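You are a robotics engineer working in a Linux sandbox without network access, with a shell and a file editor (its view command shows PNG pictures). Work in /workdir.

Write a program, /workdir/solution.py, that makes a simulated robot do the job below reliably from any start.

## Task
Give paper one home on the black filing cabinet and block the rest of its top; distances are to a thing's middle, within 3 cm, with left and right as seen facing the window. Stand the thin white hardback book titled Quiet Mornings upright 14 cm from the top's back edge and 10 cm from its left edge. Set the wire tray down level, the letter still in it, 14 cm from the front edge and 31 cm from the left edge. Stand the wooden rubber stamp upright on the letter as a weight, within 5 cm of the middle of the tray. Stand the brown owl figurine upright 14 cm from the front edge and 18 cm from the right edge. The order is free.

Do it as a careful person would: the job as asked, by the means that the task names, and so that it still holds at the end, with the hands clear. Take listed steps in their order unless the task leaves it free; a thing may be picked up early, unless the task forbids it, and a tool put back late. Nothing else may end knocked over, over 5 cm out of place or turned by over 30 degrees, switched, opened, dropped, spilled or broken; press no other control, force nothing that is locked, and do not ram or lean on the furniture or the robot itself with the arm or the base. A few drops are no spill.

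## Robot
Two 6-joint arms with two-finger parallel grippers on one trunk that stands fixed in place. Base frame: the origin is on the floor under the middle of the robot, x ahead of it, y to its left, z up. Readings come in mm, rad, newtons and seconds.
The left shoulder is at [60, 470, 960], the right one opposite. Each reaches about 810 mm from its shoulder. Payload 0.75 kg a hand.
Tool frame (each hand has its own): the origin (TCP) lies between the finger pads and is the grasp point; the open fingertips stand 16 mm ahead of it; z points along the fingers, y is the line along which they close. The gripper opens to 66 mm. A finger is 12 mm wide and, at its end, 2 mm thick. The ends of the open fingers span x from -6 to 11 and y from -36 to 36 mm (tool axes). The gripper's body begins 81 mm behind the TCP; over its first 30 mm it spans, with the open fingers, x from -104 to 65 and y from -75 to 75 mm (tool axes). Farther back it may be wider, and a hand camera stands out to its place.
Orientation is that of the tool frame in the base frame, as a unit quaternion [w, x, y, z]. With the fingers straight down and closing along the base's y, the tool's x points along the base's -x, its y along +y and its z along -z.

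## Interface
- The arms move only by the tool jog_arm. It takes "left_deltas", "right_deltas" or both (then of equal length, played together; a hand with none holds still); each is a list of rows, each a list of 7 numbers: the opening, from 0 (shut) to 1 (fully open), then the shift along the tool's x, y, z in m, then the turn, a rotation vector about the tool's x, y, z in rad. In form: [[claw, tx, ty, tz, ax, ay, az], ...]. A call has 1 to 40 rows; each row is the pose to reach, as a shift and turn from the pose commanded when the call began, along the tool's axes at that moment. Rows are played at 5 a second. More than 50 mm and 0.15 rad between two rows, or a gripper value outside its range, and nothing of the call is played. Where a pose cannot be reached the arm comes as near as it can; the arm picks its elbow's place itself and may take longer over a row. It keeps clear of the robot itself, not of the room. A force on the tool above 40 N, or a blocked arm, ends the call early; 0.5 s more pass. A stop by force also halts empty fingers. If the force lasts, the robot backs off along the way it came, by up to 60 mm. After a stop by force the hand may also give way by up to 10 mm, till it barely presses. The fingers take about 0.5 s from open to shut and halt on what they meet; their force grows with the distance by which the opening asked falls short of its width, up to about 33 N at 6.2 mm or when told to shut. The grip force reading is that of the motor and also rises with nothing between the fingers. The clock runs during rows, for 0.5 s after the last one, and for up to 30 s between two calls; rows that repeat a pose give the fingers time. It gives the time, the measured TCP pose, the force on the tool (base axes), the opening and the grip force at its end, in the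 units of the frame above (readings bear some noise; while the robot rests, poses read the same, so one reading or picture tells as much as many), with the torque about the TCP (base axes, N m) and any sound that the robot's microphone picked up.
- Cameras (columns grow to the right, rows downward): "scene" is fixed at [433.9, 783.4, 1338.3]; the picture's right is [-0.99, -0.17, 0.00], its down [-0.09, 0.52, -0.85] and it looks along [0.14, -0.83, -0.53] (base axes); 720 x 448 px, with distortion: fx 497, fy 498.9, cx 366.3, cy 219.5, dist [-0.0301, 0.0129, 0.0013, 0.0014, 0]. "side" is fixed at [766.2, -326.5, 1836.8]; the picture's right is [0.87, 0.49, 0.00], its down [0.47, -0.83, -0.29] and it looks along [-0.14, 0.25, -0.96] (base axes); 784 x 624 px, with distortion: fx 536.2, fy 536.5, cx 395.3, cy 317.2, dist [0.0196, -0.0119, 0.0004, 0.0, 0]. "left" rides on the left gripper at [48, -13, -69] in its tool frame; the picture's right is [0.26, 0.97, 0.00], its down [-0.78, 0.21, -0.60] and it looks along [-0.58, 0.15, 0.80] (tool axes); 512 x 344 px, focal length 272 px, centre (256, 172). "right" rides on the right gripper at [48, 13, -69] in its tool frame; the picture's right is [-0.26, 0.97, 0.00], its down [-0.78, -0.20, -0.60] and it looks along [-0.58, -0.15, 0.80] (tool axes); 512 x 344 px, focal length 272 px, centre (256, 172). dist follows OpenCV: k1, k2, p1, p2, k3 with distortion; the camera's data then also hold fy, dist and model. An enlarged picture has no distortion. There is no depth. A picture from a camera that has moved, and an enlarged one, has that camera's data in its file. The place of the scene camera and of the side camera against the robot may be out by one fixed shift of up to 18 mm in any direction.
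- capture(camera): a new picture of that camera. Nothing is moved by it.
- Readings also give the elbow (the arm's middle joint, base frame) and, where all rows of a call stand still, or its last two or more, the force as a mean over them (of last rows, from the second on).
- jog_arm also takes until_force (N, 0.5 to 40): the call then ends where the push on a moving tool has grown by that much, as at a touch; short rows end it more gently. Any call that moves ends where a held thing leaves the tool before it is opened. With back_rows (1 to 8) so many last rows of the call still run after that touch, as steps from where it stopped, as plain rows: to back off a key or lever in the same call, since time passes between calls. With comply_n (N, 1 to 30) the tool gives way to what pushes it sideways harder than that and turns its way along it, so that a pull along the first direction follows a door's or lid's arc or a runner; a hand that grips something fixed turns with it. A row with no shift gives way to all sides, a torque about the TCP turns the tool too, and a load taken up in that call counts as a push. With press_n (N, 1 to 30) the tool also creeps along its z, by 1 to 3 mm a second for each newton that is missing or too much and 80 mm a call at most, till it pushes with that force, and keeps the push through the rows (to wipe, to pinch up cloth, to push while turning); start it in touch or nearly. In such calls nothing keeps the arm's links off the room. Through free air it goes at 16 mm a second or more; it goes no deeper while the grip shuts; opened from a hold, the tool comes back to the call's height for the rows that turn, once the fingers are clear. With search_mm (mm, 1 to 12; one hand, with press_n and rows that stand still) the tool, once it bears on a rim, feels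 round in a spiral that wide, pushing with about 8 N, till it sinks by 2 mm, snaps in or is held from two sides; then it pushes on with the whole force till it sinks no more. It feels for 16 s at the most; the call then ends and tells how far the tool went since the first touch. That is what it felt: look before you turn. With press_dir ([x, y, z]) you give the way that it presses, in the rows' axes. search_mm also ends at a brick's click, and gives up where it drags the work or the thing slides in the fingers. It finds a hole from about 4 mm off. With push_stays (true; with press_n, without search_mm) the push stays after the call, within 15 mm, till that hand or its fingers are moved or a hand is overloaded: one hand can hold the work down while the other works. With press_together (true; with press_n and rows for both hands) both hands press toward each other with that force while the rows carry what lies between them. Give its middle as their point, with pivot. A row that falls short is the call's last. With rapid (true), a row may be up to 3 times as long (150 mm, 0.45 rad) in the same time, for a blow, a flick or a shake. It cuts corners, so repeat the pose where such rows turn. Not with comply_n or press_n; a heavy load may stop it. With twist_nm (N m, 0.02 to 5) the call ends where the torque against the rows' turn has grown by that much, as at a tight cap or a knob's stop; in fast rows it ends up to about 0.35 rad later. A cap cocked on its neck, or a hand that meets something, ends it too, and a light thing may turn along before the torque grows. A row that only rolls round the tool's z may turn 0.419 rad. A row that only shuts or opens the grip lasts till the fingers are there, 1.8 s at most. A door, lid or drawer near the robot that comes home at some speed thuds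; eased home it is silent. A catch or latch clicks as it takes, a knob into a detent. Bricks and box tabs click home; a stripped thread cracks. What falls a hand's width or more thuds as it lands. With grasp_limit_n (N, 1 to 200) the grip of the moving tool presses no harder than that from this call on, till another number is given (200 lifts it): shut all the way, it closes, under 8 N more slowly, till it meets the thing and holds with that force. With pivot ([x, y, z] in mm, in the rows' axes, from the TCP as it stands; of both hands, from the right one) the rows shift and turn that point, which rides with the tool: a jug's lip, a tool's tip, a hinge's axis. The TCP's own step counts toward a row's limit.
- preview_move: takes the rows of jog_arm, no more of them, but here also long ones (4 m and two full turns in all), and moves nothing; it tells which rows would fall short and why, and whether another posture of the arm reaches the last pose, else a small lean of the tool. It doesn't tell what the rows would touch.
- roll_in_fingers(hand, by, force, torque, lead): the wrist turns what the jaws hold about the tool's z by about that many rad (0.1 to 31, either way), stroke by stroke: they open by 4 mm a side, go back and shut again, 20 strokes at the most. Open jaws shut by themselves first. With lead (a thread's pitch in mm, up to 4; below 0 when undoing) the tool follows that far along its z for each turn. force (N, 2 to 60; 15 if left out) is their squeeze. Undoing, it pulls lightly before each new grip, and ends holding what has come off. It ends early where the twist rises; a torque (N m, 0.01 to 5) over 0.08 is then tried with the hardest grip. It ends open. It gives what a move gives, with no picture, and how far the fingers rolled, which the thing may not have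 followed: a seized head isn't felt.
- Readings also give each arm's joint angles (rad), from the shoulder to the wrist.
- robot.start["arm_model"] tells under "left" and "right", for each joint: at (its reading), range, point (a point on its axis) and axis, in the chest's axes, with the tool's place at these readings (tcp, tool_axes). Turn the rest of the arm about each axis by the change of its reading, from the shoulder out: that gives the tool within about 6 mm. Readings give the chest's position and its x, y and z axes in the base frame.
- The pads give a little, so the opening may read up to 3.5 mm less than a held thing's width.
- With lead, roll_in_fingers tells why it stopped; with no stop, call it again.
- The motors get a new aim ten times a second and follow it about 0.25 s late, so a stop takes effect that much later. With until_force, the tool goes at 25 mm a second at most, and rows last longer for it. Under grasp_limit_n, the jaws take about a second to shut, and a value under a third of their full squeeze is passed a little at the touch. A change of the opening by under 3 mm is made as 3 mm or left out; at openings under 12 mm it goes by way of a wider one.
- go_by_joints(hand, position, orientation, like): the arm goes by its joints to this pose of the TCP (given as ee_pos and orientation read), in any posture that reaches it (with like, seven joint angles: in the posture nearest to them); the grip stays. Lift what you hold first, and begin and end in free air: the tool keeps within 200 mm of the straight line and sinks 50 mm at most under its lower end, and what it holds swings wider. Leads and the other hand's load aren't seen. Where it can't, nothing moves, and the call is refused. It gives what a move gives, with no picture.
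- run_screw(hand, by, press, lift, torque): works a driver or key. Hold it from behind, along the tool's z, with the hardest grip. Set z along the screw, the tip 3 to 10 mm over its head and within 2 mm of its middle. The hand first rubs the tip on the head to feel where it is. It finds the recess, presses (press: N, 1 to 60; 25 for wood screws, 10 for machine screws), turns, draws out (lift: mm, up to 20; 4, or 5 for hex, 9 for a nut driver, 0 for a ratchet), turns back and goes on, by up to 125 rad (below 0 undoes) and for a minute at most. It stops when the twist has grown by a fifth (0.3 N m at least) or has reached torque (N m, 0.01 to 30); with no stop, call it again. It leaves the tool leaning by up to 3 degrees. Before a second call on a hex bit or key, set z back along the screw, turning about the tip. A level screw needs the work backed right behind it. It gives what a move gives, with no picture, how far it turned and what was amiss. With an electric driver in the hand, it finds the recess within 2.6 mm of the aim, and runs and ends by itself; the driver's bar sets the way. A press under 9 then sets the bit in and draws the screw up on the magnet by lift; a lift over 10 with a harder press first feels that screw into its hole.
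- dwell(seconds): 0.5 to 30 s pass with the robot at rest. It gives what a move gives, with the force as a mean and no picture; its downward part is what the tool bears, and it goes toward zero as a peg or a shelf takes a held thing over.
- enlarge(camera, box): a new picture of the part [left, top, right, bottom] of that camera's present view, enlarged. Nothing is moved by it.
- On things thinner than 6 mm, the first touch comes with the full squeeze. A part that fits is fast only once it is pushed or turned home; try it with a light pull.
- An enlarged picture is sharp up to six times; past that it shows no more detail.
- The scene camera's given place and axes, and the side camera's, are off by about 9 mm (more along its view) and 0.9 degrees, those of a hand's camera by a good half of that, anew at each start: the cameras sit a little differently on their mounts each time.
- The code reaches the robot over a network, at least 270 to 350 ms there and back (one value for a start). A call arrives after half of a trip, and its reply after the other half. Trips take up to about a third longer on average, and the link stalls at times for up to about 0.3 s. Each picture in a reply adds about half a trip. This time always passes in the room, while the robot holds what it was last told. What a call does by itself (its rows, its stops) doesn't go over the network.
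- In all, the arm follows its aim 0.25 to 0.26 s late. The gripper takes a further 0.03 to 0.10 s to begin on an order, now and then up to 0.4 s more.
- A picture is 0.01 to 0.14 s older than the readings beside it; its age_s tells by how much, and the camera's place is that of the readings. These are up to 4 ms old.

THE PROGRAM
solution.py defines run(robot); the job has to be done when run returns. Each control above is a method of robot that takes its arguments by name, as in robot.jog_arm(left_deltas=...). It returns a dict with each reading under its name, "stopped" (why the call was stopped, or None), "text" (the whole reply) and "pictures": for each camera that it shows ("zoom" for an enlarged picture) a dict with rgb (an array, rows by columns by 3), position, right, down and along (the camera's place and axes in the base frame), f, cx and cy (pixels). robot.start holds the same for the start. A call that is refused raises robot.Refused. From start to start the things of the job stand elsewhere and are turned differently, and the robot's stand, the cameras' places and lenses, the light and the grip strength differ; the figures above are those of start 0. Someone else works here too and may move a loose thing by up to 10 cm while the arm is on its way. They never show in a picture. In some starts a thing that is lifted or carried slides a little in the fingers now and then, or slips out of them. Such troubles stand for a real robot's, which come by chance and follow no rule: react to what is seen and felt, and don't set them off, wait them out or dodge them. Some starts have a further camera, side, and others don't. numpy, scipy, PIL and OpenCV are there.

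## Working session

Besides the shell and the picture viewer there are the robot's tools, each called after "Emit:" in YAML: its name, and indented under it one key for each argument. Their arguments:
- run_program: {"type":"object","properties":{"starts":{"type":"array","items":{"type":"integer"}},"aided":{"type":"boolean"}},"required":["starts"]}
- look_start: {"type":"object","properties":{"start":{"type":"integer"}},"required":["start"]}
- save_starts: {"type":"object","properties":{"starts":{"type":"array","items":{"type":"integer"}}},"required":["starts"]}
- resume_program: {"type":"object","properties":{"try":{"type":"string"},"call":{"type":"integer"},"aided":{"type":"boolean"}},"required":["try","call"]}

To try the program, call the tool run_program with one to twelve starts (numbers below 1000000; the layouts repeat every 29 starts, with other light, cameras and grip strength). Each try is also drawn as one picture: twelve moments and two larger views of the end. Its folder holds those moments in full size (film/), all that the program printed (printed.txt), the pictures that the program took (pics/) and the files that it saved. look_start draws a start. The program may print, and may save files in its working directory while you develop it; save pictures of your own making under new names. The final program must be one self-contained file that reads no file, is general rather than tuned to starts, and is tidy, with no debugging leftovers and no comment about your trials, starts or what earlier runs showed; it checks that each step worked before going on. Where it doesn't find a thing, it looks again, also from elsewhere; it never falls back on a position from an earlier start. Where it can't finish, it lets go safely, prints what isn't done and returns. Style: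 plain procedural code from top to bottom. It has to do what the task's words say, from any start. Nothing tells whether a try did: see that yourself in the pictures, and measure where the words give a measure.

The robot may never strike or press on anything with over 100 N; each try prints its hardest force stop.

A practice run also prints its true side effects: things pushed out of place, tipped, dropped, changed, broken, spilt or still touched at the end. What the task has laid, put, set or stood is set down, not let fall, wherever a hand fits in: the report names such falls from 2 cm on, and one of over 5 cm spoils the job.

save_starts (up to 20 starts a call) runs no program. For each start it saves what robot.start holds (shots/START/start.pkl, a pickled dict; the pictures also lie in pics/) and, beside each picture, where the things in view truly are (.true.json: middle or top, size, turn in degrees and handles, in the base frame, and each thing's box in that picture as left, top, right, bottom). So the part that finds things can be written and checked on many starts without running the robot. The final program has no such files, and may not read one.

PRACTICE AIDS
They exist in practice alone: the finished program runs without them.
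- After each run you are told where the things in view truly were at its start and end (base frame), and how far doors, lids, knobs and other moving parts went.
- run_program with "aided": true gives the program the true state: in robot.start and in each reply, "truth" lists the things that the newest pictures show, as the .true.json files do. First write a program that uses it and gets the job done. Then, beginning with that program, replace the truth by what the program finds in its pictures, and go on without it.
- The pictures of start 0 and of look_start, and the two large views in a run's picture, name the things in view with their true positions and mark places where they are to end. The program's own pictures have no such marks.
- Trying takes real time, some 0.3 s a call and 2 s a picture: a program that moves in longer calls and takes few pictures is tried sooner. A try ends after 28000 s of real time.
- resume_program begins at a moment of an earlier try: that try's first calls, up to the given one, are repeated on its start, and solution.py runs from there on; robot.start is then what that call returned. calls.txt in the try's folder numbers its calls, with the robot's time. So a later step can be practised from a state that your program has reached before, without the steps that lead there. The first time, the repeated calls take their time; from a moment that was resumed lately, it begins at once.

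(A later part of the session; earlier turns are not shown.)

Emit:
run_program:
  starts: [106,113,115,116,117,118,119,120,121,122,123,124]
  aided: true

```text
start 106: the program ran to its end; ended at 470 s after 200 calls; force stops 1, the hardest at 40 N; side effects: none; picture: runs/026_start106/film.png
truly, at the start (base frame, mm): hardback book middle [683.0, 129.0, 903.0], turned -90.0 degrees; filing cabinet top top [590.0, -45.0, 780.0], turned -90.0 degrees; wire letter tray middle [485.0, -222.0, 818.0], turned -89.0 degrees; rubber stamp middle [383.0, 329.0, 819.0], turned -160.0 degrees; wire letter tray top [485.0, -221.0, 784.0], turned -89.0 degrees; owl figurine middle [764.0, -391.0, 831.0], turned 135.0 degrees; drinking glass middle [546.0, 746.0, 840.0], turned -90.0 degrees; mouse wheel middle [400.0, 662.0, 803.0], turned to 0.0 degrees (shut 0.0, open 360.0); computer mouse middle [377.0, 669.0, 796.0], turned -106.0 degrees; pad slash key middle [427.0, 882.0, 795.0], slid to -0.0 (shut 0.0, open 1.0); pad star key middle [405.0, 881.0, 795.0], slid to -0.0 (shut 0.0, open 1.0); pad minus key middle [384.0, 880.0, 795.0], slid to -0.0 (shut 0.0, open 1.0); pad plus key middle [363.0, 880.0, 795.0], slid to -0.0 (shut 0.0, open 1.0); power key middle [448.0, 893.0, 795.0], slid to -0.0 (shut 0.0, open 1.0); pad nine key middle [426.0, 902.0, 795.0], slid to -0.0 (shut 0.0, open 1.0); pad six key middle [405.0, 901.0, 795.0], slid to -0.0 (shut 0.0, open 1.0)
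truly, at the end (base frame, mm): hardback book middle [706.0, 250.0, 903.0], turned -68.0 degrees; filing cabinet top top [590.0, -45.0, 780.0], turned -90.0 degrees; wire letter tray middle [477.0, 42.0, 818.0], turned -90.0 degrees; rubber stamp middle [478.0, 44.0, 823.0], turned -153.0 degrees; wire letter tray top [477.0, 43.0, 784.0], turned -90.0 degrees; owl figurine middle [475.0, -257.0, 831.0], turned 135.0 degrees
truly, parts that move: mouse wheel turns from 0 (shut) to 360 (open) degrees: 0 at the start, 0 to 0 on the way, 0 at the end; pad slash key slides from 0 (shut) to 1 (open) mm: -0 at the start, -0 to -0 on the way, -0 at the end; pad star key slides from 0 (shut) to 1 (open) mm: -0 at the start, -0 to -0 on the way, -0 at the end; pad minus key slides from 0 (shut) to 1 (open) mm: -0 at the start, -0 to -0 on the way, -0 at the end; pad plus key slides from 0 (shut) to 1 (open) mm: -0 at the start, -0 to -0 on the way, -0 at the end; power key slides from 0 (shut) to 1 (open) mm: -0 at the start, -0 to -0 on the way, -0 at the end; pad nine key slides from 0 (shut) to 1 (open) mm: -0 at the start, -0 to -0 on the way, -0 at the end; pad six key slides from 0 (shut) to 1 (open) mm: -0 at the start, -0 to -0 on the way, -0 at the end
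All is in place.

start 113: the program ran to its end; ended at 476 s after 200 calls; force stops 1, the hardest at 40 N; side effects: none; picture: runs/026_start113/film.png
truly, at the start (base frame, mm): hardback book middle [683.0, 79.0, 903.0], turned -90.0 degrees; filing cabinet top top [590.0, -95.0, 780.0], turned -90.0 degrees; wire letter tray middle [485.0, -265.0, 818.0], turned -89.0 degrees; rubber stamp middle [371.0, 237.0, 819.0], turned 35.0 degrees; wire letter tray top [485.0, -264.0, 784.0], turned -89.0 degrees; owl figurine middle [807.0, -362.0, 831.0], turned -164.0 degrees; letter middle [482.0, -264.0, 784.0], its own corners [[376.0, -405.0, 784.0], [592.0, -402.0, 784.0], [587.0, -123.0, 785.0], [372.0, -127.0, 784.0]], 100% lying open
truly, at the end (base frame, mm): hardback book middle [704.0, 197.0, 903.0], turned -68.0 degrees; filing cabinet top top [590.0, -95.0, 780.0], turned -90.0 degrees; wire letter tray middle [485.0, -12.0, 818.0], turned -90.0 degrees; rubber stamp middle [487.0, -12.0, 823.0], turned 25.0 degrees; wire letter tray top [485.0, -11.0, 784.0], turned -90.0 degrees; owl figurine middle [474.0, -306.0, 831.0], turned -174.0 degrees
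truly, parts that move: seventh blind slat turns from 0 (shut) to 85 (open) degrees: 0 at the start, 0 to 0 on the way, 0 at the end; eighth blind slat turns from 0 (shut) to 85 (open) degrees: 0 at the start, 0 to 0 on the way, 0 at the end; sixth blind slat turns from 0 (shut) to 85 (open) degrees: 0 at the start, 0 to 0 on the way, 0 at the end; ninth blind slat turns from 0 (shut) to 85 (open) degrees: 0 at the start, 0 to 0 on the way, 0 at the end; fifth blind slat turns from 0 (shut) to 85 (open) degrees: 0 at the start, 0 to 0 on the way, 0 at the end; fourth blind slat turns from 0 (shut) to 85 (open) degrees: 0 at the start, 0 to 0 on the way, 0 at the end; third blind slat turns from 0 (shut) to 85 (open) degrees: 0 at the start, 0 to 0 on the way, 0 at the end; tenth blind slat turns from 0 (shut) to 85 (open) degrees: 0 at the start, 0 to 0 on the way, 0 at the end
All is in place.

start 115: the program ran to its end; ended at 463 s after 201 calls; force stops 1, the hardest at 40 N; side effects: none; picture: runs/026_start115/film.png
truly, at the start (base frame, mm): hardback book middle [683.0, 129.0, 903.0], turned -90.0 degrees; filing cabinet top top [590.0, -45.0, 780.0], turned -90.0 degrees; wire letter tray middle [482.0, -199.0, 818.0], turned -89.0 degrees; rubber stamp middle [464.0, 293.0, 819.0], turned 27.0 degrees; wire letter tray top [482.0, -198.0, 784.0], turned -89.0 degrees; owl figurine middle [770.0, -317.0, 831.0], turned 58.0 degrees; letter middle [479.0, -198.0, 784.0], its own corners [[373.0, -339.0, 784.0], [589.0, -336.0, 784.0], [585.0, -57.0, 785.0], [369.0, -60.0, 784.0]], 100% lying open
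truly, at the end (base frame, mm): hardback book middle [707.0, 245.0, 903.0], turned -68.0 degrees; filing cabinet top top [590.0, -45.0, 780.0], turned -90.0 degrees; wire letter tray middle [475.0, 45.0, 818.0], turned -90.0 degrees; rubber stamp middle [482.0, 42.0, 823.0], turned 37.0 degrees; wire letter tray top [475.0, 46.0, 784.0], turned -90.0 degrees; owl figurine middle [475.0, -256.0, 831.0], turned 49.0 degrees
truly, parts that move: seventh blind slat turns from 0 (shut) to 85 (open) degrees: 0 at the start, 0 to 0 on the way, 0 at the end; eighth blind slat turns from 0 (shut) to 85 (open) degrees: 0 at the start, 0 to 0 on the way, 0 at the end; sixth blind slat turns from 0 (shut) to 85 (open) degrees: 0 at the start, 0 to 0 on the way, 0 at the end; fifth blind slat turns from 0 (shut) to 85 (open) degrees: 0 at the start, 0 to 0 on the way, 0 at the end; fourth blind slat turns from 0 (shut) to 85 (open) degrees: 0 at the start, 0 to 0 on the way, 0 at the end; third blind slat turns from 0 (shut) to 85 (open) degrees: 0 at the start, 0 to 0 on the way, 0 at the end; second blind slat turns from 0 (shut) to 85 (open) degrees: 0 at the start, 0 to 0 on the way, 0 at the end; first blind slat turns from 0 (shut) to 85 (open) degrees: 0 at the start, 0 to 0 on the way, 0 at the end
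All is in place.

start 116: the program ran to its end; ended at 628 s after 258 calls; force stops 0; side effects: none; picture: runs/026_start116/film.png
truly, at the start (base frame, mm): hardback book middle [733.0, 129.0, 903.0], turned -90.0 degrees; filing cabinet top top [640.0, -45.0, 780.0], turned -90.0 degrees; wire letter tray middle [530.0, -272.0, 818.0], turned -89.0 degrees; rubber stamp middle [505.0, 204.0, 819.0], turned -36.0 degrees; wire letter tray top [530.0, -271.0, 784.0], turned -89.0 degrees; owl figurine middle [720.0, -368.0, 831.0], turned -86.0 degrees; mouse mat middle [393.0, 692.0, 784.0], turned -90.0 degrees; computer mouse middle [427.0, 669.0, 796.0], turned -106.0 degrees; mouse wheel middle [450.0, 662.0, 803.0], turned to 0.0 degrees (shut 0.0, open 360.0); stylus middle [288.0, 699.0, 781.0], turned -90.0 degrees; small eraser middle [274.0, 690.0, 780.0], turned -88.0 degrees; memory stick middle [301.0, 777.0, 782.0], turned -86.0 degrees; pad plus key middle [412.0, 880.0, 795.0], slid to -0.0 (shut 0.0, open 1.0); pad minus key middle [434.0, 881.0, 795.0], slid to -0.0 (shut 0.0, open 1.0); pad equals key middle [412.0, 899.0, 795.0], slid to -0.0 (shut 0.0, open 1.0); pad star key middle [455.0, 882.0, 795.0], slid to -0.0 (shut 0.0, open 1.0)
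truly, at the end (base frame, mm): hardback book middle [756.0, 249.0, 903.0], turned -70.0 degrees; filing cabinet top top [640.0, -45.0, 780.0], turned -90.0 degrees; wire letter tray middle [530.0, 38.0, 818.0], turned -90.0 degrees; rubber stamp middle [528.0, 35.0, 823.0], turned -44.0 degrees; wire letter tray top [530.0, 39.0, 784.0], turned -90.0 degrees; owl figurine middle [527.0, -261.0, 831.0], turned -78.0 degrees
truly, parts that move: mouse wheel turns from 0 (shut) to 360 (open) degrees: 0 at the start, 0 to 0 on the way, 0 at the end; pad plus key slides from 0 (shut) to 1 (open) mm: -0 at the start, -0 to -0 on the way, -0 at the end; pad minus key slides from 0 (shut) to 1 (open) mm: -0 at the start, -0 to -0 on the way, -0 at the end; pad equals key slides from 0 (shut) to 1 (open) mm: -0 at the start, -0 to -0 on the way, -0 at the end; pad star key slides from 0 (shut) to 1 (open) mm: -0 at the start, -0 to -0 on the way, -0 at the end; sixth blind slat turns from 0 (shut) to 85 (open) degrees: 0 at the start, 0 to 0 on the way, 0 at the end; seventh blind slat turns from 0 (shut) to 85 (open) degrees: 0 at the start, 0 to 0 on the way, 0 at the end; fifth blind slat turns from 0 (shut) to 85 (open) degrees: 0 at the start, 0 to 0 on the way, 0 at the end
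The owl: it was not where it had been seen.
All is in place.

start 117: the program ran to its end; ended at 598 s after 250 calls; force stops 0; side effects: none; picture: runs/026_start117/film.png
truly, at the start (base frame, mm): hardback book middle [683.0, 179.0, 903.0], turned -90.0 degrees; filing cabinet top top [590.0, 5.0, 780.0], turned -90.0 degrees; wire letter tray middle [462.0, -238.0, 818.0], turned -89.0 degrees; rubber stamp middle [535.0, 300.0, 819.0], turned 37.0 degrees; wire letter tray top [462.0, -237.0, 784.0], turned -89.0 degrees; owl figurine middle [737.0, -193.0, 831.0], turned 87.0 degrees; mouse wheel middle [400.0, 712.0, 803.0], turned to 0.0 degrees (shut 0.0, open 360.0); computer mouse middle [377.0, 719.0, 796.0], turned -106.0 degrees; mouse mat middle [343.0, 742.0, 784.0], turned -90.0 degrees; memory stick middle [251.0, 827.0, 782.0], turned -86.0 degrees; drinking glass middle [546.0, 796.0, 840.0], turned -90.0 degrees; pad plus key middle [363.0, 930.0, 795.0], slid to -0.0 (shut 0.0, open 1.0); pad minus key middle [384.0, 930.0, 795.0], slid to -0.0 (shut 0.0, open 1.0); pad star key middle [405.0, 931.0, 795.0], slid to -0.0 (shut 0.0, open 1.0); pad equals key middle [362.0, 949.0, 795.0], slid to -0.0 (shut 0.0, open 1.0); pad slash key middle [427.0, 932.0, 795.0], slid to -0.0 (shut 0.0, open 1.0)
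truly, at the end (base frame, mm): hardback book middle [717.0, 295.0, 903.0], turned -71.0 degrees; filing cabinet top top [590.0, 5.0, 780.0], turned -90.0 degrees; wire letter tray middle [479.0, 90.0, 818.0], turned -90.0 degrees; rubber stamp middle [478.0, 93.0, 823.0], turned 41.0 degrees; wire letter tray top [478.0, 90.0, 784.0], turned -90.0 degrees; owl figurine middle [475.0, -208.0, 831.0], turned 88.0 degrees
truly, parts that move: mouse wheel turns from 0 (shut) to 360 (open) degrees: 0 at the start, 0 to 0 on the way, 0 at the end; pad plus key slides from 0 (shut) to 1 (open) mm: -0 at the start, -0 to -0 on the way, -0 at the end; pad minus key slides from 0 (shut) to 1 (open) mm: -0 at the start, -0 to -0 on the way, -0 at the end; pad star key slides from 0 (shut) to 1 (open) mm: -0 at the start, -0 to -0 on the way, -0 at the end; pad equals key slides from 0 (shut) to 1 (open) mm: -0 at the start, -0 to -0 on the way, -0 at the end; pad slash key slides from 0 (shut) to 1 (open) mm: -0 at the start, -0 to -0 on the way, -0 at the end; seventh blind slat turns from 0 (shut) to 85 (open) degrees: 0 at the start, 0 to 0 on the way, 0 at the end; eighth blind slat turns from 0 (shut) to 85 (open) degrees: 0 at the start, 0 to 0 on the way, 0 at the end
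The owl: it was not where it had been seen.
All is in place.

start 118: the program ran to its end; ended at 470 s after 202 calls; force stops 1, the hardest at 40 N; side effects: none; picture: runs/026_start118/film.png
truly, at the start (base frame, mm): hardback book middle [683.0, 129.0, 903.0], turned -90.0 degrees; filing cabinet top top [590.0, -45.0, 780.0], turned -90.0 degrees; wire letter tray middle [481.0, -116.0, 818.0], turned -89.0 degrees; rubber stamp middle [359.0, 293.0, 819.0], turned -111.0 degrees; wire letter tray top [481.0, -115.0, 784.0], turned -89.0 degrees; owl figurine middle [783.0, -346.0, 831.0], turned -18.0 degrees; mouse wheel middle [400.0, 662.0, 803.0], turned to 0.0 degrees (shut 0.0, open 360.0); computer mouse middle [377.0, 669.0, 796.0], turned -106.0 degrees; mouse mat middle [343.0, 692.0, 784.0], turned -90.0 degrees; stylus middle [238.0, 699.0, 781.0], turned -90.0 degrees; small eraser middle [225.0, 690.0, 780.0], turned -88.0 degrees; pad plus key middle [363.0, 880.0, 795.0], slid to -0.0 (shut 0.0, open 1.0); drinking glass middle [546.0, 746.0, 840.0], turned -90.0 degrees; pad minus key middle [384.0, 880.0, 795.0], slid to -0.0 (shut 0.0, open 1.0); pad star key middle [405.0, 881.0, 795.0], slid to -0.0 (shut 0.0, open 1.0); pad equals key middle [362.0, 899.0, 795.0], slid to -0.0 (shut 0.0, open 1.0)
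truly, at the end (base frame, mm): hardback book middle [711.0, 248.0, 903.0], turned -69.0 degrees; filing cabinet top top [590.0, -45.0, 780.0], turned -90.0 degrees; wire letter tray middle [481.0, 41.0, 818.0], turned -90.0 degrees; rubber stamp middle [485.0, 37.0, 823.0], turned -102.0 degrees; wire letter tray top [480.0, 41.0, 784.0], turned -90.0 degrees; owl figurine middle [473.0, -259.0, 831.0], turned -24.0 degrees
truly, parts that move: mouse wheel turns from 0 (shut) to 360 (open) degrees: 0 at the start, 0 to 0 on the way, 0 at the end; pad plus key slides from 0 (shut) to 1 (open) mm: -0 at the start, -0 to -0 on the way, -0 at the end; pad minus key slides from 0 (shut) to 1 (open) mm: -0 at the start, -0 to -0 on the way, -0 at the end; pad star key slides from 0 (shut) to 1 (open) mm: -0 at the start, -0 to -0 on the way, -0 at the end; pad equals key slides from 0 (shut) to 1 (open) mm: -0 at the start, -0 to -0 on the way, -0 at the end; seventh blind slat turns from 0 (shut) to 85 (open) degrees: 0 at the start, 0 to 0 on the way, 0 at the end; eighth blind slat turns from 0 (shut) to 85 (open) degrees: 0 at the start, 0 to 0 on the way, 0 at the end; sixth blind slat turns from 0 (shut) to 85 (open) degrees: 0 at the start, 0 to 0 on the way, 0 at the end
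All is in place.

start 119: the program ran to its end; ended at 593 s after 245 calls; force stops 1, the hardest at 40 N; side effects: none; picture: runs/026_start119/film.png
truly, at the start (base frame, mm): hardback book middle [683.0, 179.0, 903.0], turned -90.0 degrees; filing cabinet top top [590.0, 5.0, 780.0], turned -90.0 degrees; wire letter tray middle [429.0, -252.0, 818.0], turned -89.0 degrees; rubber stamp middle [569.0, 338.0, 819.0], turned 130.0 degrees; wire letter tray top [429.0, -251.0, 784.0], turned -89.0 degrees; owl figurine middle [783.0, -222.0, 831.0], turned 69.0 degrees; mouse wheel middle [400.0, 712.0, 803.0], turned to 0.0 degrees (shut 0.0, open 360.0); computer mouse middle [377.0, 719.0, 796.0], turned -106.0 degrees; mouse mat middle [343.0, 742.0, 784.0], turned -90.0 degrees; stylus middle [238.0, 749.0, 781.0], turned -90.0 degrees; small eraser middle [225.0, 740.0, 780.0], turned -88.0 degrees; memory stick middle [251.0, 827.0, 782.0], turned -86.0 degrees; drinking glass middle [546.0, 796.0, 840.0], turned -90.0 degrees; pad plus key middle [363.0, 930.0, 795.0], slid to -0.0 (shut 0.0, open 1.0); pad minus key middle [384.0, 930.0, 795.0], slid to -0.0 (shut 0.0, open 1.0); pad equals key middle [362.0, 949.0, 795.0], slid to -0.0 (shut 0.0, open 1.0)
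truly, at the end (base frame, mm): hardback book middle [704.0, 300.0, 903.0], turned -72.0 degrees; filing cabinet top top [590.0, 5.0, 780.0], turned -90.0 degrees; wire letter tray middle [481.0, 90.0, 818.0], turned -90.0 degrees; rubber stamp middle [486.0, 89.0, 823.0], turned 147.0 degrees; wire letter tray top [481.0, 90.0, 784.0], turned -90.0 degrees; owl figurine middle [476.0, -210.0, 831.0], turned 58.0 degrees
truly, parts that move: mouse wheel turns from 0 (shut) to 360 (open) degrees: 0 at the start, 0 to 0 on the way, 0 at the end; pad plus key slides from 0 (shut) to 1 (open) mm: -0 at the start, -0 to -0 on the way, -0 at the end; pad minus key slides from 0 (shut) to 1 (open) mm: -0 at the start, -0 to -0 on the way, -0 at the end; pad equals key slides from 0 (shut) to 1 (open) mm: -0 at the start, -0 to -0 on the way, -0 at the end; seventh blind slat turns from 0 (shut) to 85 (open) degrees: 0 at the start, 0 to 0 on the way, 0 at the end; eighth blind slat turns from 0 (shut) to 85 (open) degrees: 0 at the start, 0 to 0 on the way, 0 at the end; sixth blind slat turns from 0 (shut) to 85 (open) degrees: 0 at the start, 0 to 0 on the way, 0 at the end; ninth blind slat turns from 0 (shut) to 85 (open) degrees: 0 at the start, 0 to 0 on the way, 0 at the end
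All is in place.

start 120: the program ran to its end; ended at 583 s after 240 calls; force stops 0; side effects: none; picture: runs/026_start120/film.png
truly, at the start (base frame, mm): hardback book middle [683.0, 179.0, 903.0], turned -90.0 degrees; filing cabinet top top [590.0, 5.0, 780.0], turned -90.0 degrees; wire letter tray middle [451.0, -260.0, 818.0], turned -89.0 degrees; rubber stamp middle [575.0, 292.0, 819.0], turned -143.0 degrees; wire letter tray top [451.0, -259.0, 784.0], turned -89.0 degrees; owl figurine middle [769.0, -286.0, 831.0], turned -43.0 degrees; mouse wheel middle [400.0, 712.0, 803.0], turned to 0.0 degrees (shut 0.0, open 360.0); computer mouse middle [377.0, 719.0, 796.0], turned -106.0 degrees; mouse mat middle [343.0, 742.0, 784.0], turned -90.0 degrees; stylus middle [238.0, 749.0, 781.0], turned -90.0 degrees; small eraser middle [224.0, 740.0, 780.0], turned -88.0 degrees; memory stick middle [251.0, 827.0, 782.0], turned -86.0 degrees; drinking glass middle [546.0, 796.0, 840.0], turned -90.0 degrees; letter middle [448.0, -259.0, 784.0], its own corners [[342.0, -400.0, 784.0], [558.0, -397.0, 784.0], [554.0, -118.0, 785.0], [338.0, -121.0, 784.0]], 100% lying open; pad plus key middle [362.0, 930.0, 795.0], slid to -0.0 (shut 0.0, open 1.0); pad minus key middle [384.0, 931.0, 795.0], slid to -0.0 (shut 0.0, open 1.0)
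truly, at the end (base frame, mm): hardback book middle [711.0, 300.0, 903.0], turned -70.0 degrees; filing cabinet top top [590.0, 5.0, 780.0], turned -90.0 degrees; wire letter tray middle [484.0, 88.0, 818.0], turned -90.0 degrees; rubber stamp middle [481.0, 90.0, 823.0], turned -133.0 degrees; wire letter tray top [484.0, 88.0, 784.0], turned -90.0 degrees; owl figurine middle [475.0, -210.0, 831.0], turned -48.0 degrees
truly, parts that move: mouse wheel turns from 0 (shut) to 360 (open) degrees: 0 at the start, 0 to 0 on the way, 0 at the end; pad plus key slides from 0 (shut) to 1 (open) mm: -0 at the start, -0 to -0 on the way, -0 at the end; pad minus key slides from 0 (shut) to 1 (open) mm: -0 at the start, -0 to -0 on the way, -0 at the end; seventh blind slat turns from 0 (shut) to 85 (open) degrees: 0 at the start, 0 to 0 on the way, 0 at the end; eighth blind slat turns from 0 (shut) to 85 (open) degrees: 0 at the start, 0 to 0 on the way, 0 at the end; sixth blind slat turns from 0 (shut) to 85 (open) degrees: 0 at the start, 0 to 0 on the way, 0 at the end; ninth blind slat turns from 0 (shut) to 85 (open) degrees: 0 at the start, 0 to 0 on the way, 0 at the end; fifth blind slat turns from 0 (shut) to 85 (open) degrees: 0 at the start, 0 to 0 on the way, 0 at the end
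All is in place.

start 121: the program ran to its end; ended at 504 s after 215 calls; force stops 0; side effects: none; picture: runs/026_start121/film.png
truly, at the start (base frame, mm): hardback book middle [683.0, 179.0, 903.0], turned -90.0 degrees; filing cabinet top top [590.0, 5.0, 780.0], turned -90.0 degrees; wire letter tray middle [448.0, -189.0, 818.0], turned -89.0 degrees; rubber stamp middle [406.0, 359.0, 819.0], turned 139.0 degrees; wire letter tray top [448.0, -188.0, 784.0], turned -89.0 degrees; owl figurine middle [752.0, -298.0, 831.0], turned 177.0 degrees; letter middle [445.0, -188.0, 784.0], its own corners [[339.0, -329.0, 784.0], [555.0, -326.0, 784.0], [551.0, -47.0, 785.0], [335.0, -50.0, 784.0]], 100% lying open
truly, at the end (base frame, mm): hardback book middle [709.0, 298.0, 903.0], turned -70.0 degrees; filing cabinet top top [590.0, 5.0, 780.0], turned -90.0 degrees; wire letter tray middle [478.0, 91.0, 818.0], turned -90.0 degrees; rubber stamp middle [472.0, 95.0, 823.0], turned 140.0 degrees; wire letter tray top [478.0, 92.0, 784.0], turned -90.0 degrees; owl figurine middle [474.0, -206.0, 831.0], turned 173.0 degrees
truly, parts that move: seventh blind slat turns from 0 (shut) to 85 (open) degrees: 0 at the start, 0 to 0 on the way, 0 at the end; eighth blind slat turns from 0 (shut) to 85 (open) degrees: 0 at the start, 0 to 0 on the way, 0 at the end; sixth blind slat turns from 0 (shut) to 85 (open) degrees: 0 at the start, 0 to 0 on the way, 0 at the end; ninth blind slat turns from 0 (shut) to 85 (open) degrees: 0 at the start, 0 to 0 on the way, 0 at the end; fifth blind slat turns from 0 (shut) to 85 (open) degrees: 0 at the start, 0 to 0 on the way, 0 at the end; fourth blind slat turns from 0 (shut) to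 85 (open) degrees: 0 at the start, 0 to 0 on the way, 0 at the end; third blind slat turns from 0 (shut) to 85 (open) degrees: 0 at the start, 0 to 0 on the way, 0 at the end; second blind slat turns from 0 (shut) to 85 (open) degrees: 0 at the start, 0 to 0 on the way, 0 at the end
The owl: it was not where it had been seen.
All is in place.

start 122: the program ran to its end; ended at 436 s after 191 calls; force stops 0; side effects: none; picture: runs/026_start122/film.png
truly, at the start (base frame, mm): hardback book middle [683.0, 179.0, 903.0], turned -90.0 degrees; filing cabinet top top [590.0, 5.0, 780.0], turned -90.0 degrees; wire letter tray middle [476.0, -151.0, 818.0], turned -89.0 degrees; rubber stamp middle [378.0, 352.0, 819.0], turned -71.0 degrees; wire letter tray top [476.0, -150.0, 784.0], turned -89.0 degrees; owl figurine middle [751.0, -339.0, 831.0], turned 26.0 degrees; letter middle [473.0, -150.0, 784.0], its own corners [[367.0, -291.0, 784.0], [583.0, -288.0, 784.0], [579.0, -9.0, 785.0], [363.0, -13.0, 784.0]], 100% lying open
truly, at the end (base frame, mm): hardback book middle [709.0, 298.0, 903.0], turned -70.0 degrees; filing cabinet top top [590.0, 5.0, 780.0], turned -90.0 degrees; wire letter tray middle [477.0, 93.0, 818.0], turned -90.0 degrees; rubber stamp middle [481.0, 89.0, 823.0], turned -72.0 degrees; wire letter tray top [477.0, 93.0, 784.0], turned -90.0 degrees; owl figurine middle [474.0, -205.0, 831.0], turned 23.0 degrees
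truly, parts that move: seventh blind slat turns from 0 (shut) to 85 (open) degrees: 0 at the start, 0 to 0 on the way, 0 at the end; eighth blind slat turns from 0 (shut) to 85 (open) degrees: 0 at the start, 0 to 0 on the way, 0 at the end; sixth blind slat turns from 0 (shut) to 85 (open) degrees: 0 at the start, 0 to 0 on the way, 0 at the end; ninth blind slat turns from 0 (shut) to 85 (open) degrees: 0 at the start, 0 to 0 on the way, 0 at the end; fifth blind slat turns from 0 (shut) to 85 (open) degrees: 0 at the start, 0 to 0 on the way, 0 at the end; fourth blind slat turns from 0 (shut) to 85 (open) degrees: 0 at the start, 0 to 0 on the way, 0 at the end; third blind slat turns from 0 (shut) to 85 (open) degrees: 0 at the start, 0 to 0 on the way, 0 at the end; second blind slat turns from 0 (shut) to 85 (open) degrees: 0 at the start, 0 to 0 on the way, 0 at the end
All is in place.

start 123: the program ran to its end; ended at 434 s after 189 calls; force stops 0; side effects: none; picture: runs/026_start123/film.png
truly, at the start (base frame, mm): hardback book middle [683.0, 129.0, 903.0], turned -90.0 degrees; filing cabinet top top [590.0, -45.0, 780.0], turned -90.0 degrees; wire letter tray middle [448.0, -124.0, 818.0], turned -89.0 degrees; rubber stamp middle [493.0, 284.0, 819.0], turned 152.0 degrees; wire letter tray top [448.0, -123.0, 784.0], turned -89.0 degrees; owl figurine middle [649.0, -275.0, 831.0], turned -136.0 degrees; letter middle [445.0, -123.0, 784.0], its own corners [[339.0, -264.0, 784.0], [555.0, -261.0, 784.0], [551.0, 18.0, 785.0], [335.0, 14.0, 784.0]], 100% lying open
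truly, at the end (base frame, mm): hardback book middle [712.0, 243.0, 903.0], turned -71.0 degrees; filing cabinet top top [590.0, -45.0, 780.0], turned -90.0 degrees; wire letter tray middle [480.0, 41.0, 818.0], turned -90.0 degrees; rubber stamp middle [477.0, 42.0, 823.0], turned 152.0 degrees; wire letter tray top [479.0, 42.0, 784.0], turned -90.0 degrees; owl figurine middle [478.0, -259.0, 831.0], turned -127.0 degrees
truly, parts that move: seventh blind slat turns from 0 (shut) to 85 (open) degrees: 0 at the start, 0 to 0 on the way, 0 at the end; eighth blind slat turns from 0 (shut) to 85 (open) degrees: 0 at the start, 0 to 0 on the way, 0 at the end; sixth blind slat turns from 0 (shut) to 85 (open) degrees: 0 at the start, 0 to 0 on the way, 0 at the end; ninth blind slat turns from 0 (shut) to 85 (open) degrees: 0 at the start, 0 to 0 on the way, 0 at the end; fifth blind slat turns from 0 (shut) to 85 (open) degrees: 0 at the start, 0 to 0 on the way, 0 at the end; fourth blind slat turns from 0 (shut) to 85 (open) degrees: 0 at the start, 0 to 0 on the way, 0 at the end; third blind slat turns from 0 (shut) to 85 (open) degrees: 0 at the start, 0 to 0 on the way, 0 at the end; second blind slat turns from 0 (shut) to 85 (open) degrees: 0 at the start, 0 to 0 on the way, 0 at the end
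All is in place.

start 124: the program ran to its end; ended at 543 s after 242 calls; force stops 0; side effects: none; picture: runs/026_start124/film.png
truly, at the start (base frame, mm): hardback book middle [683.0, 179.0, 903.0], turned -90.0 degrees; filing cabinet top top [590.0, 5.0, 780.0], turned -90.0 degrees; wire letter tray middle [464.0, -186.0, 818.0], turned -89.0 degrees; rubber stamp middle [595.0, 349.0, 819.0], turned 98.0 degrees; wire letter tray top [464.0, -185.0, 784.0], turned -89.0 degrees; owl figurine middle [726.0, -307.0, 831.0], turned 20.0 degrees; mouse wheel middle [400.0, 712.0, 803.0], turned to 0.0 degrees (shut 0.0, open 360.0); computer mouse middle [377.0, 719.0, 796.0], turned -106.0 degrees; mouse mat middle [343.0, 742.0, 784.0], turned -90.0 degrees; stylus middle [238.0, 749.0, 781.0], turned -90.0 degrees; small eraser middle [224.0, 740.0, 780.0], turned -88.0 degrees; memory stick middle [251.0, 827.0, 782.0], turned -86.0 degrees; drinking glass middle [546.0, 796.0, 840.0], turned -90.0 degrees; pad plus key middle [362.0, 930.0, 795.0], slid to -0.0 (shut 0.0, open 1.0); pad minus key middle [384.0, 931.0, 795.0], slid to -0.0 (shut 0.0, open 1.0); pad star key middle [405.0, 932.0, 795.0], slid to -0.0 (shut 0.0, open 1.0)
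truly, at the end (base frame, mm): hardback book middle [707.0, 299.0, 903.0], turned -70.0 degrees; filing cabinet top top [590.0, 5.0, 780.0], turned -90.0 degrees; wire letter tray middle [476.0, 94.0, 818.0], turned -90.0 degrees; rubber stamp middle [476.0, 93.0, 823.0], turned 113.0 degrees; wire letter tray top [476.0, 94.0, 784.0], turned -90.0 degrees; owl figurine middle [475.0, -204.0, 831.0], turned 17.0 degrees
truly, parts that move: mouse wheel turns from 0 (shut) to 360 (open) degrees: 0 at the start, 0 to 0 on the way, 0 at the end; pad plus key slides from 0 (shut) to 1 (open) mm: -0 at the start, -0 to -0 on the way, -0 at the end; pad minus key slides from 0 (shut) to 1 (open) mm: -0 at the start, -0 to -0 on the way, -0 at the end; pad star key slides from 0 (shut) to 1 (open) mm: -0 at the start, -0 to -0 on the way, -0 at the end; seventh blind slat turns from 0 (shut) to 85 (open) degrees: 0 at the start, 0 to 0 on the way, 0 at the end; eighth blind slat turns from 0 (shut) to 85 (open) degrees: 0 at the start, 0 to 0 on the way, 0 at the end; sixth blind slat turns from 0 (shut) to 85 (open) degrees: 0 at the start, 0 to 0 on the way, 0 at the end; ninth blind slat turns from 0 (shut) to 85 (open) degrees: 0 at the start, 0 to 0 on the way, 0 at the end
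All is in place.
```

```bash
cd /workdir/dev; python sm.py '026_*'; cat build.sh; wc -l p*.py
```

```text
026_start106    err  1  3  2  3 let [-4  3] bookslide 5 | follow 95 93 100 92 97 close 85 80 69 81 | 170:stop
026_start113    err  3 10  2  4 let [-2 -1] bookslide 4 | follow 93 93 100 90 94 close 86 77 83 74 | 170:stop
026_start115    err  5  5  8  4 let [-1 -1] bookslide 4 | follow 93 93 98 90 97 close 85 87 72 85 | 170:stop
026_start116    err  1  5  4  2 let [-2  1] bookslide 4 | follow 93 93 99 92 98 close 89 73 88 74 | 201:close-owl 226:LEFT
026_start117    err 13  4  3  2 let [-4  1] bookslide 14 | follow 88 93 100 96 92 close 88 77 82 76 | 196:close-owl
026_start118    err  6  6  6  2 let [ 0 -1] bookslide 3 | follow 91 91 98 99 96 close 89 87 93 88 | 172:stop
026_start119    err  1  6  5  1 let [-2  1] bookslide 3 | follow 88 91 98 85 95 close 86 82 85 71 | 215:stop
026_start120    err  6  9  4  0 let [-4  5] bookslide 6 | follow 89 91 98 95 97 close 90 78 70 77 |
026_start121    err  4  3  7  4 let [-5  0] bookslide 3 | follow 93 90 100 89 94 close 91 84 91 74 |
026_start122    err  4  4  6  5 let [ 2 -2] bookslide 4 | follow 93 91 100 99 97 close 90 76 85 87 |
026_start123    err 10  5  3  3 let [-3  6] bookslide 5 | follow 91 88 100 93 96 close 90 75 89 83 |
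026_start124    err  2  4  1  6 let [-4  0] bookslide 2 | follow 92 90 100 90 96 close 86 84 91 83 |
cd /workdir/dev; cat p1.py p2.py p3.py p4.py p5.py $@ > ../solution.py
  196 p1.py
  237 p2.py
  151 p3.py
  166 p4.py
  422 p5.py
 1172 total
```

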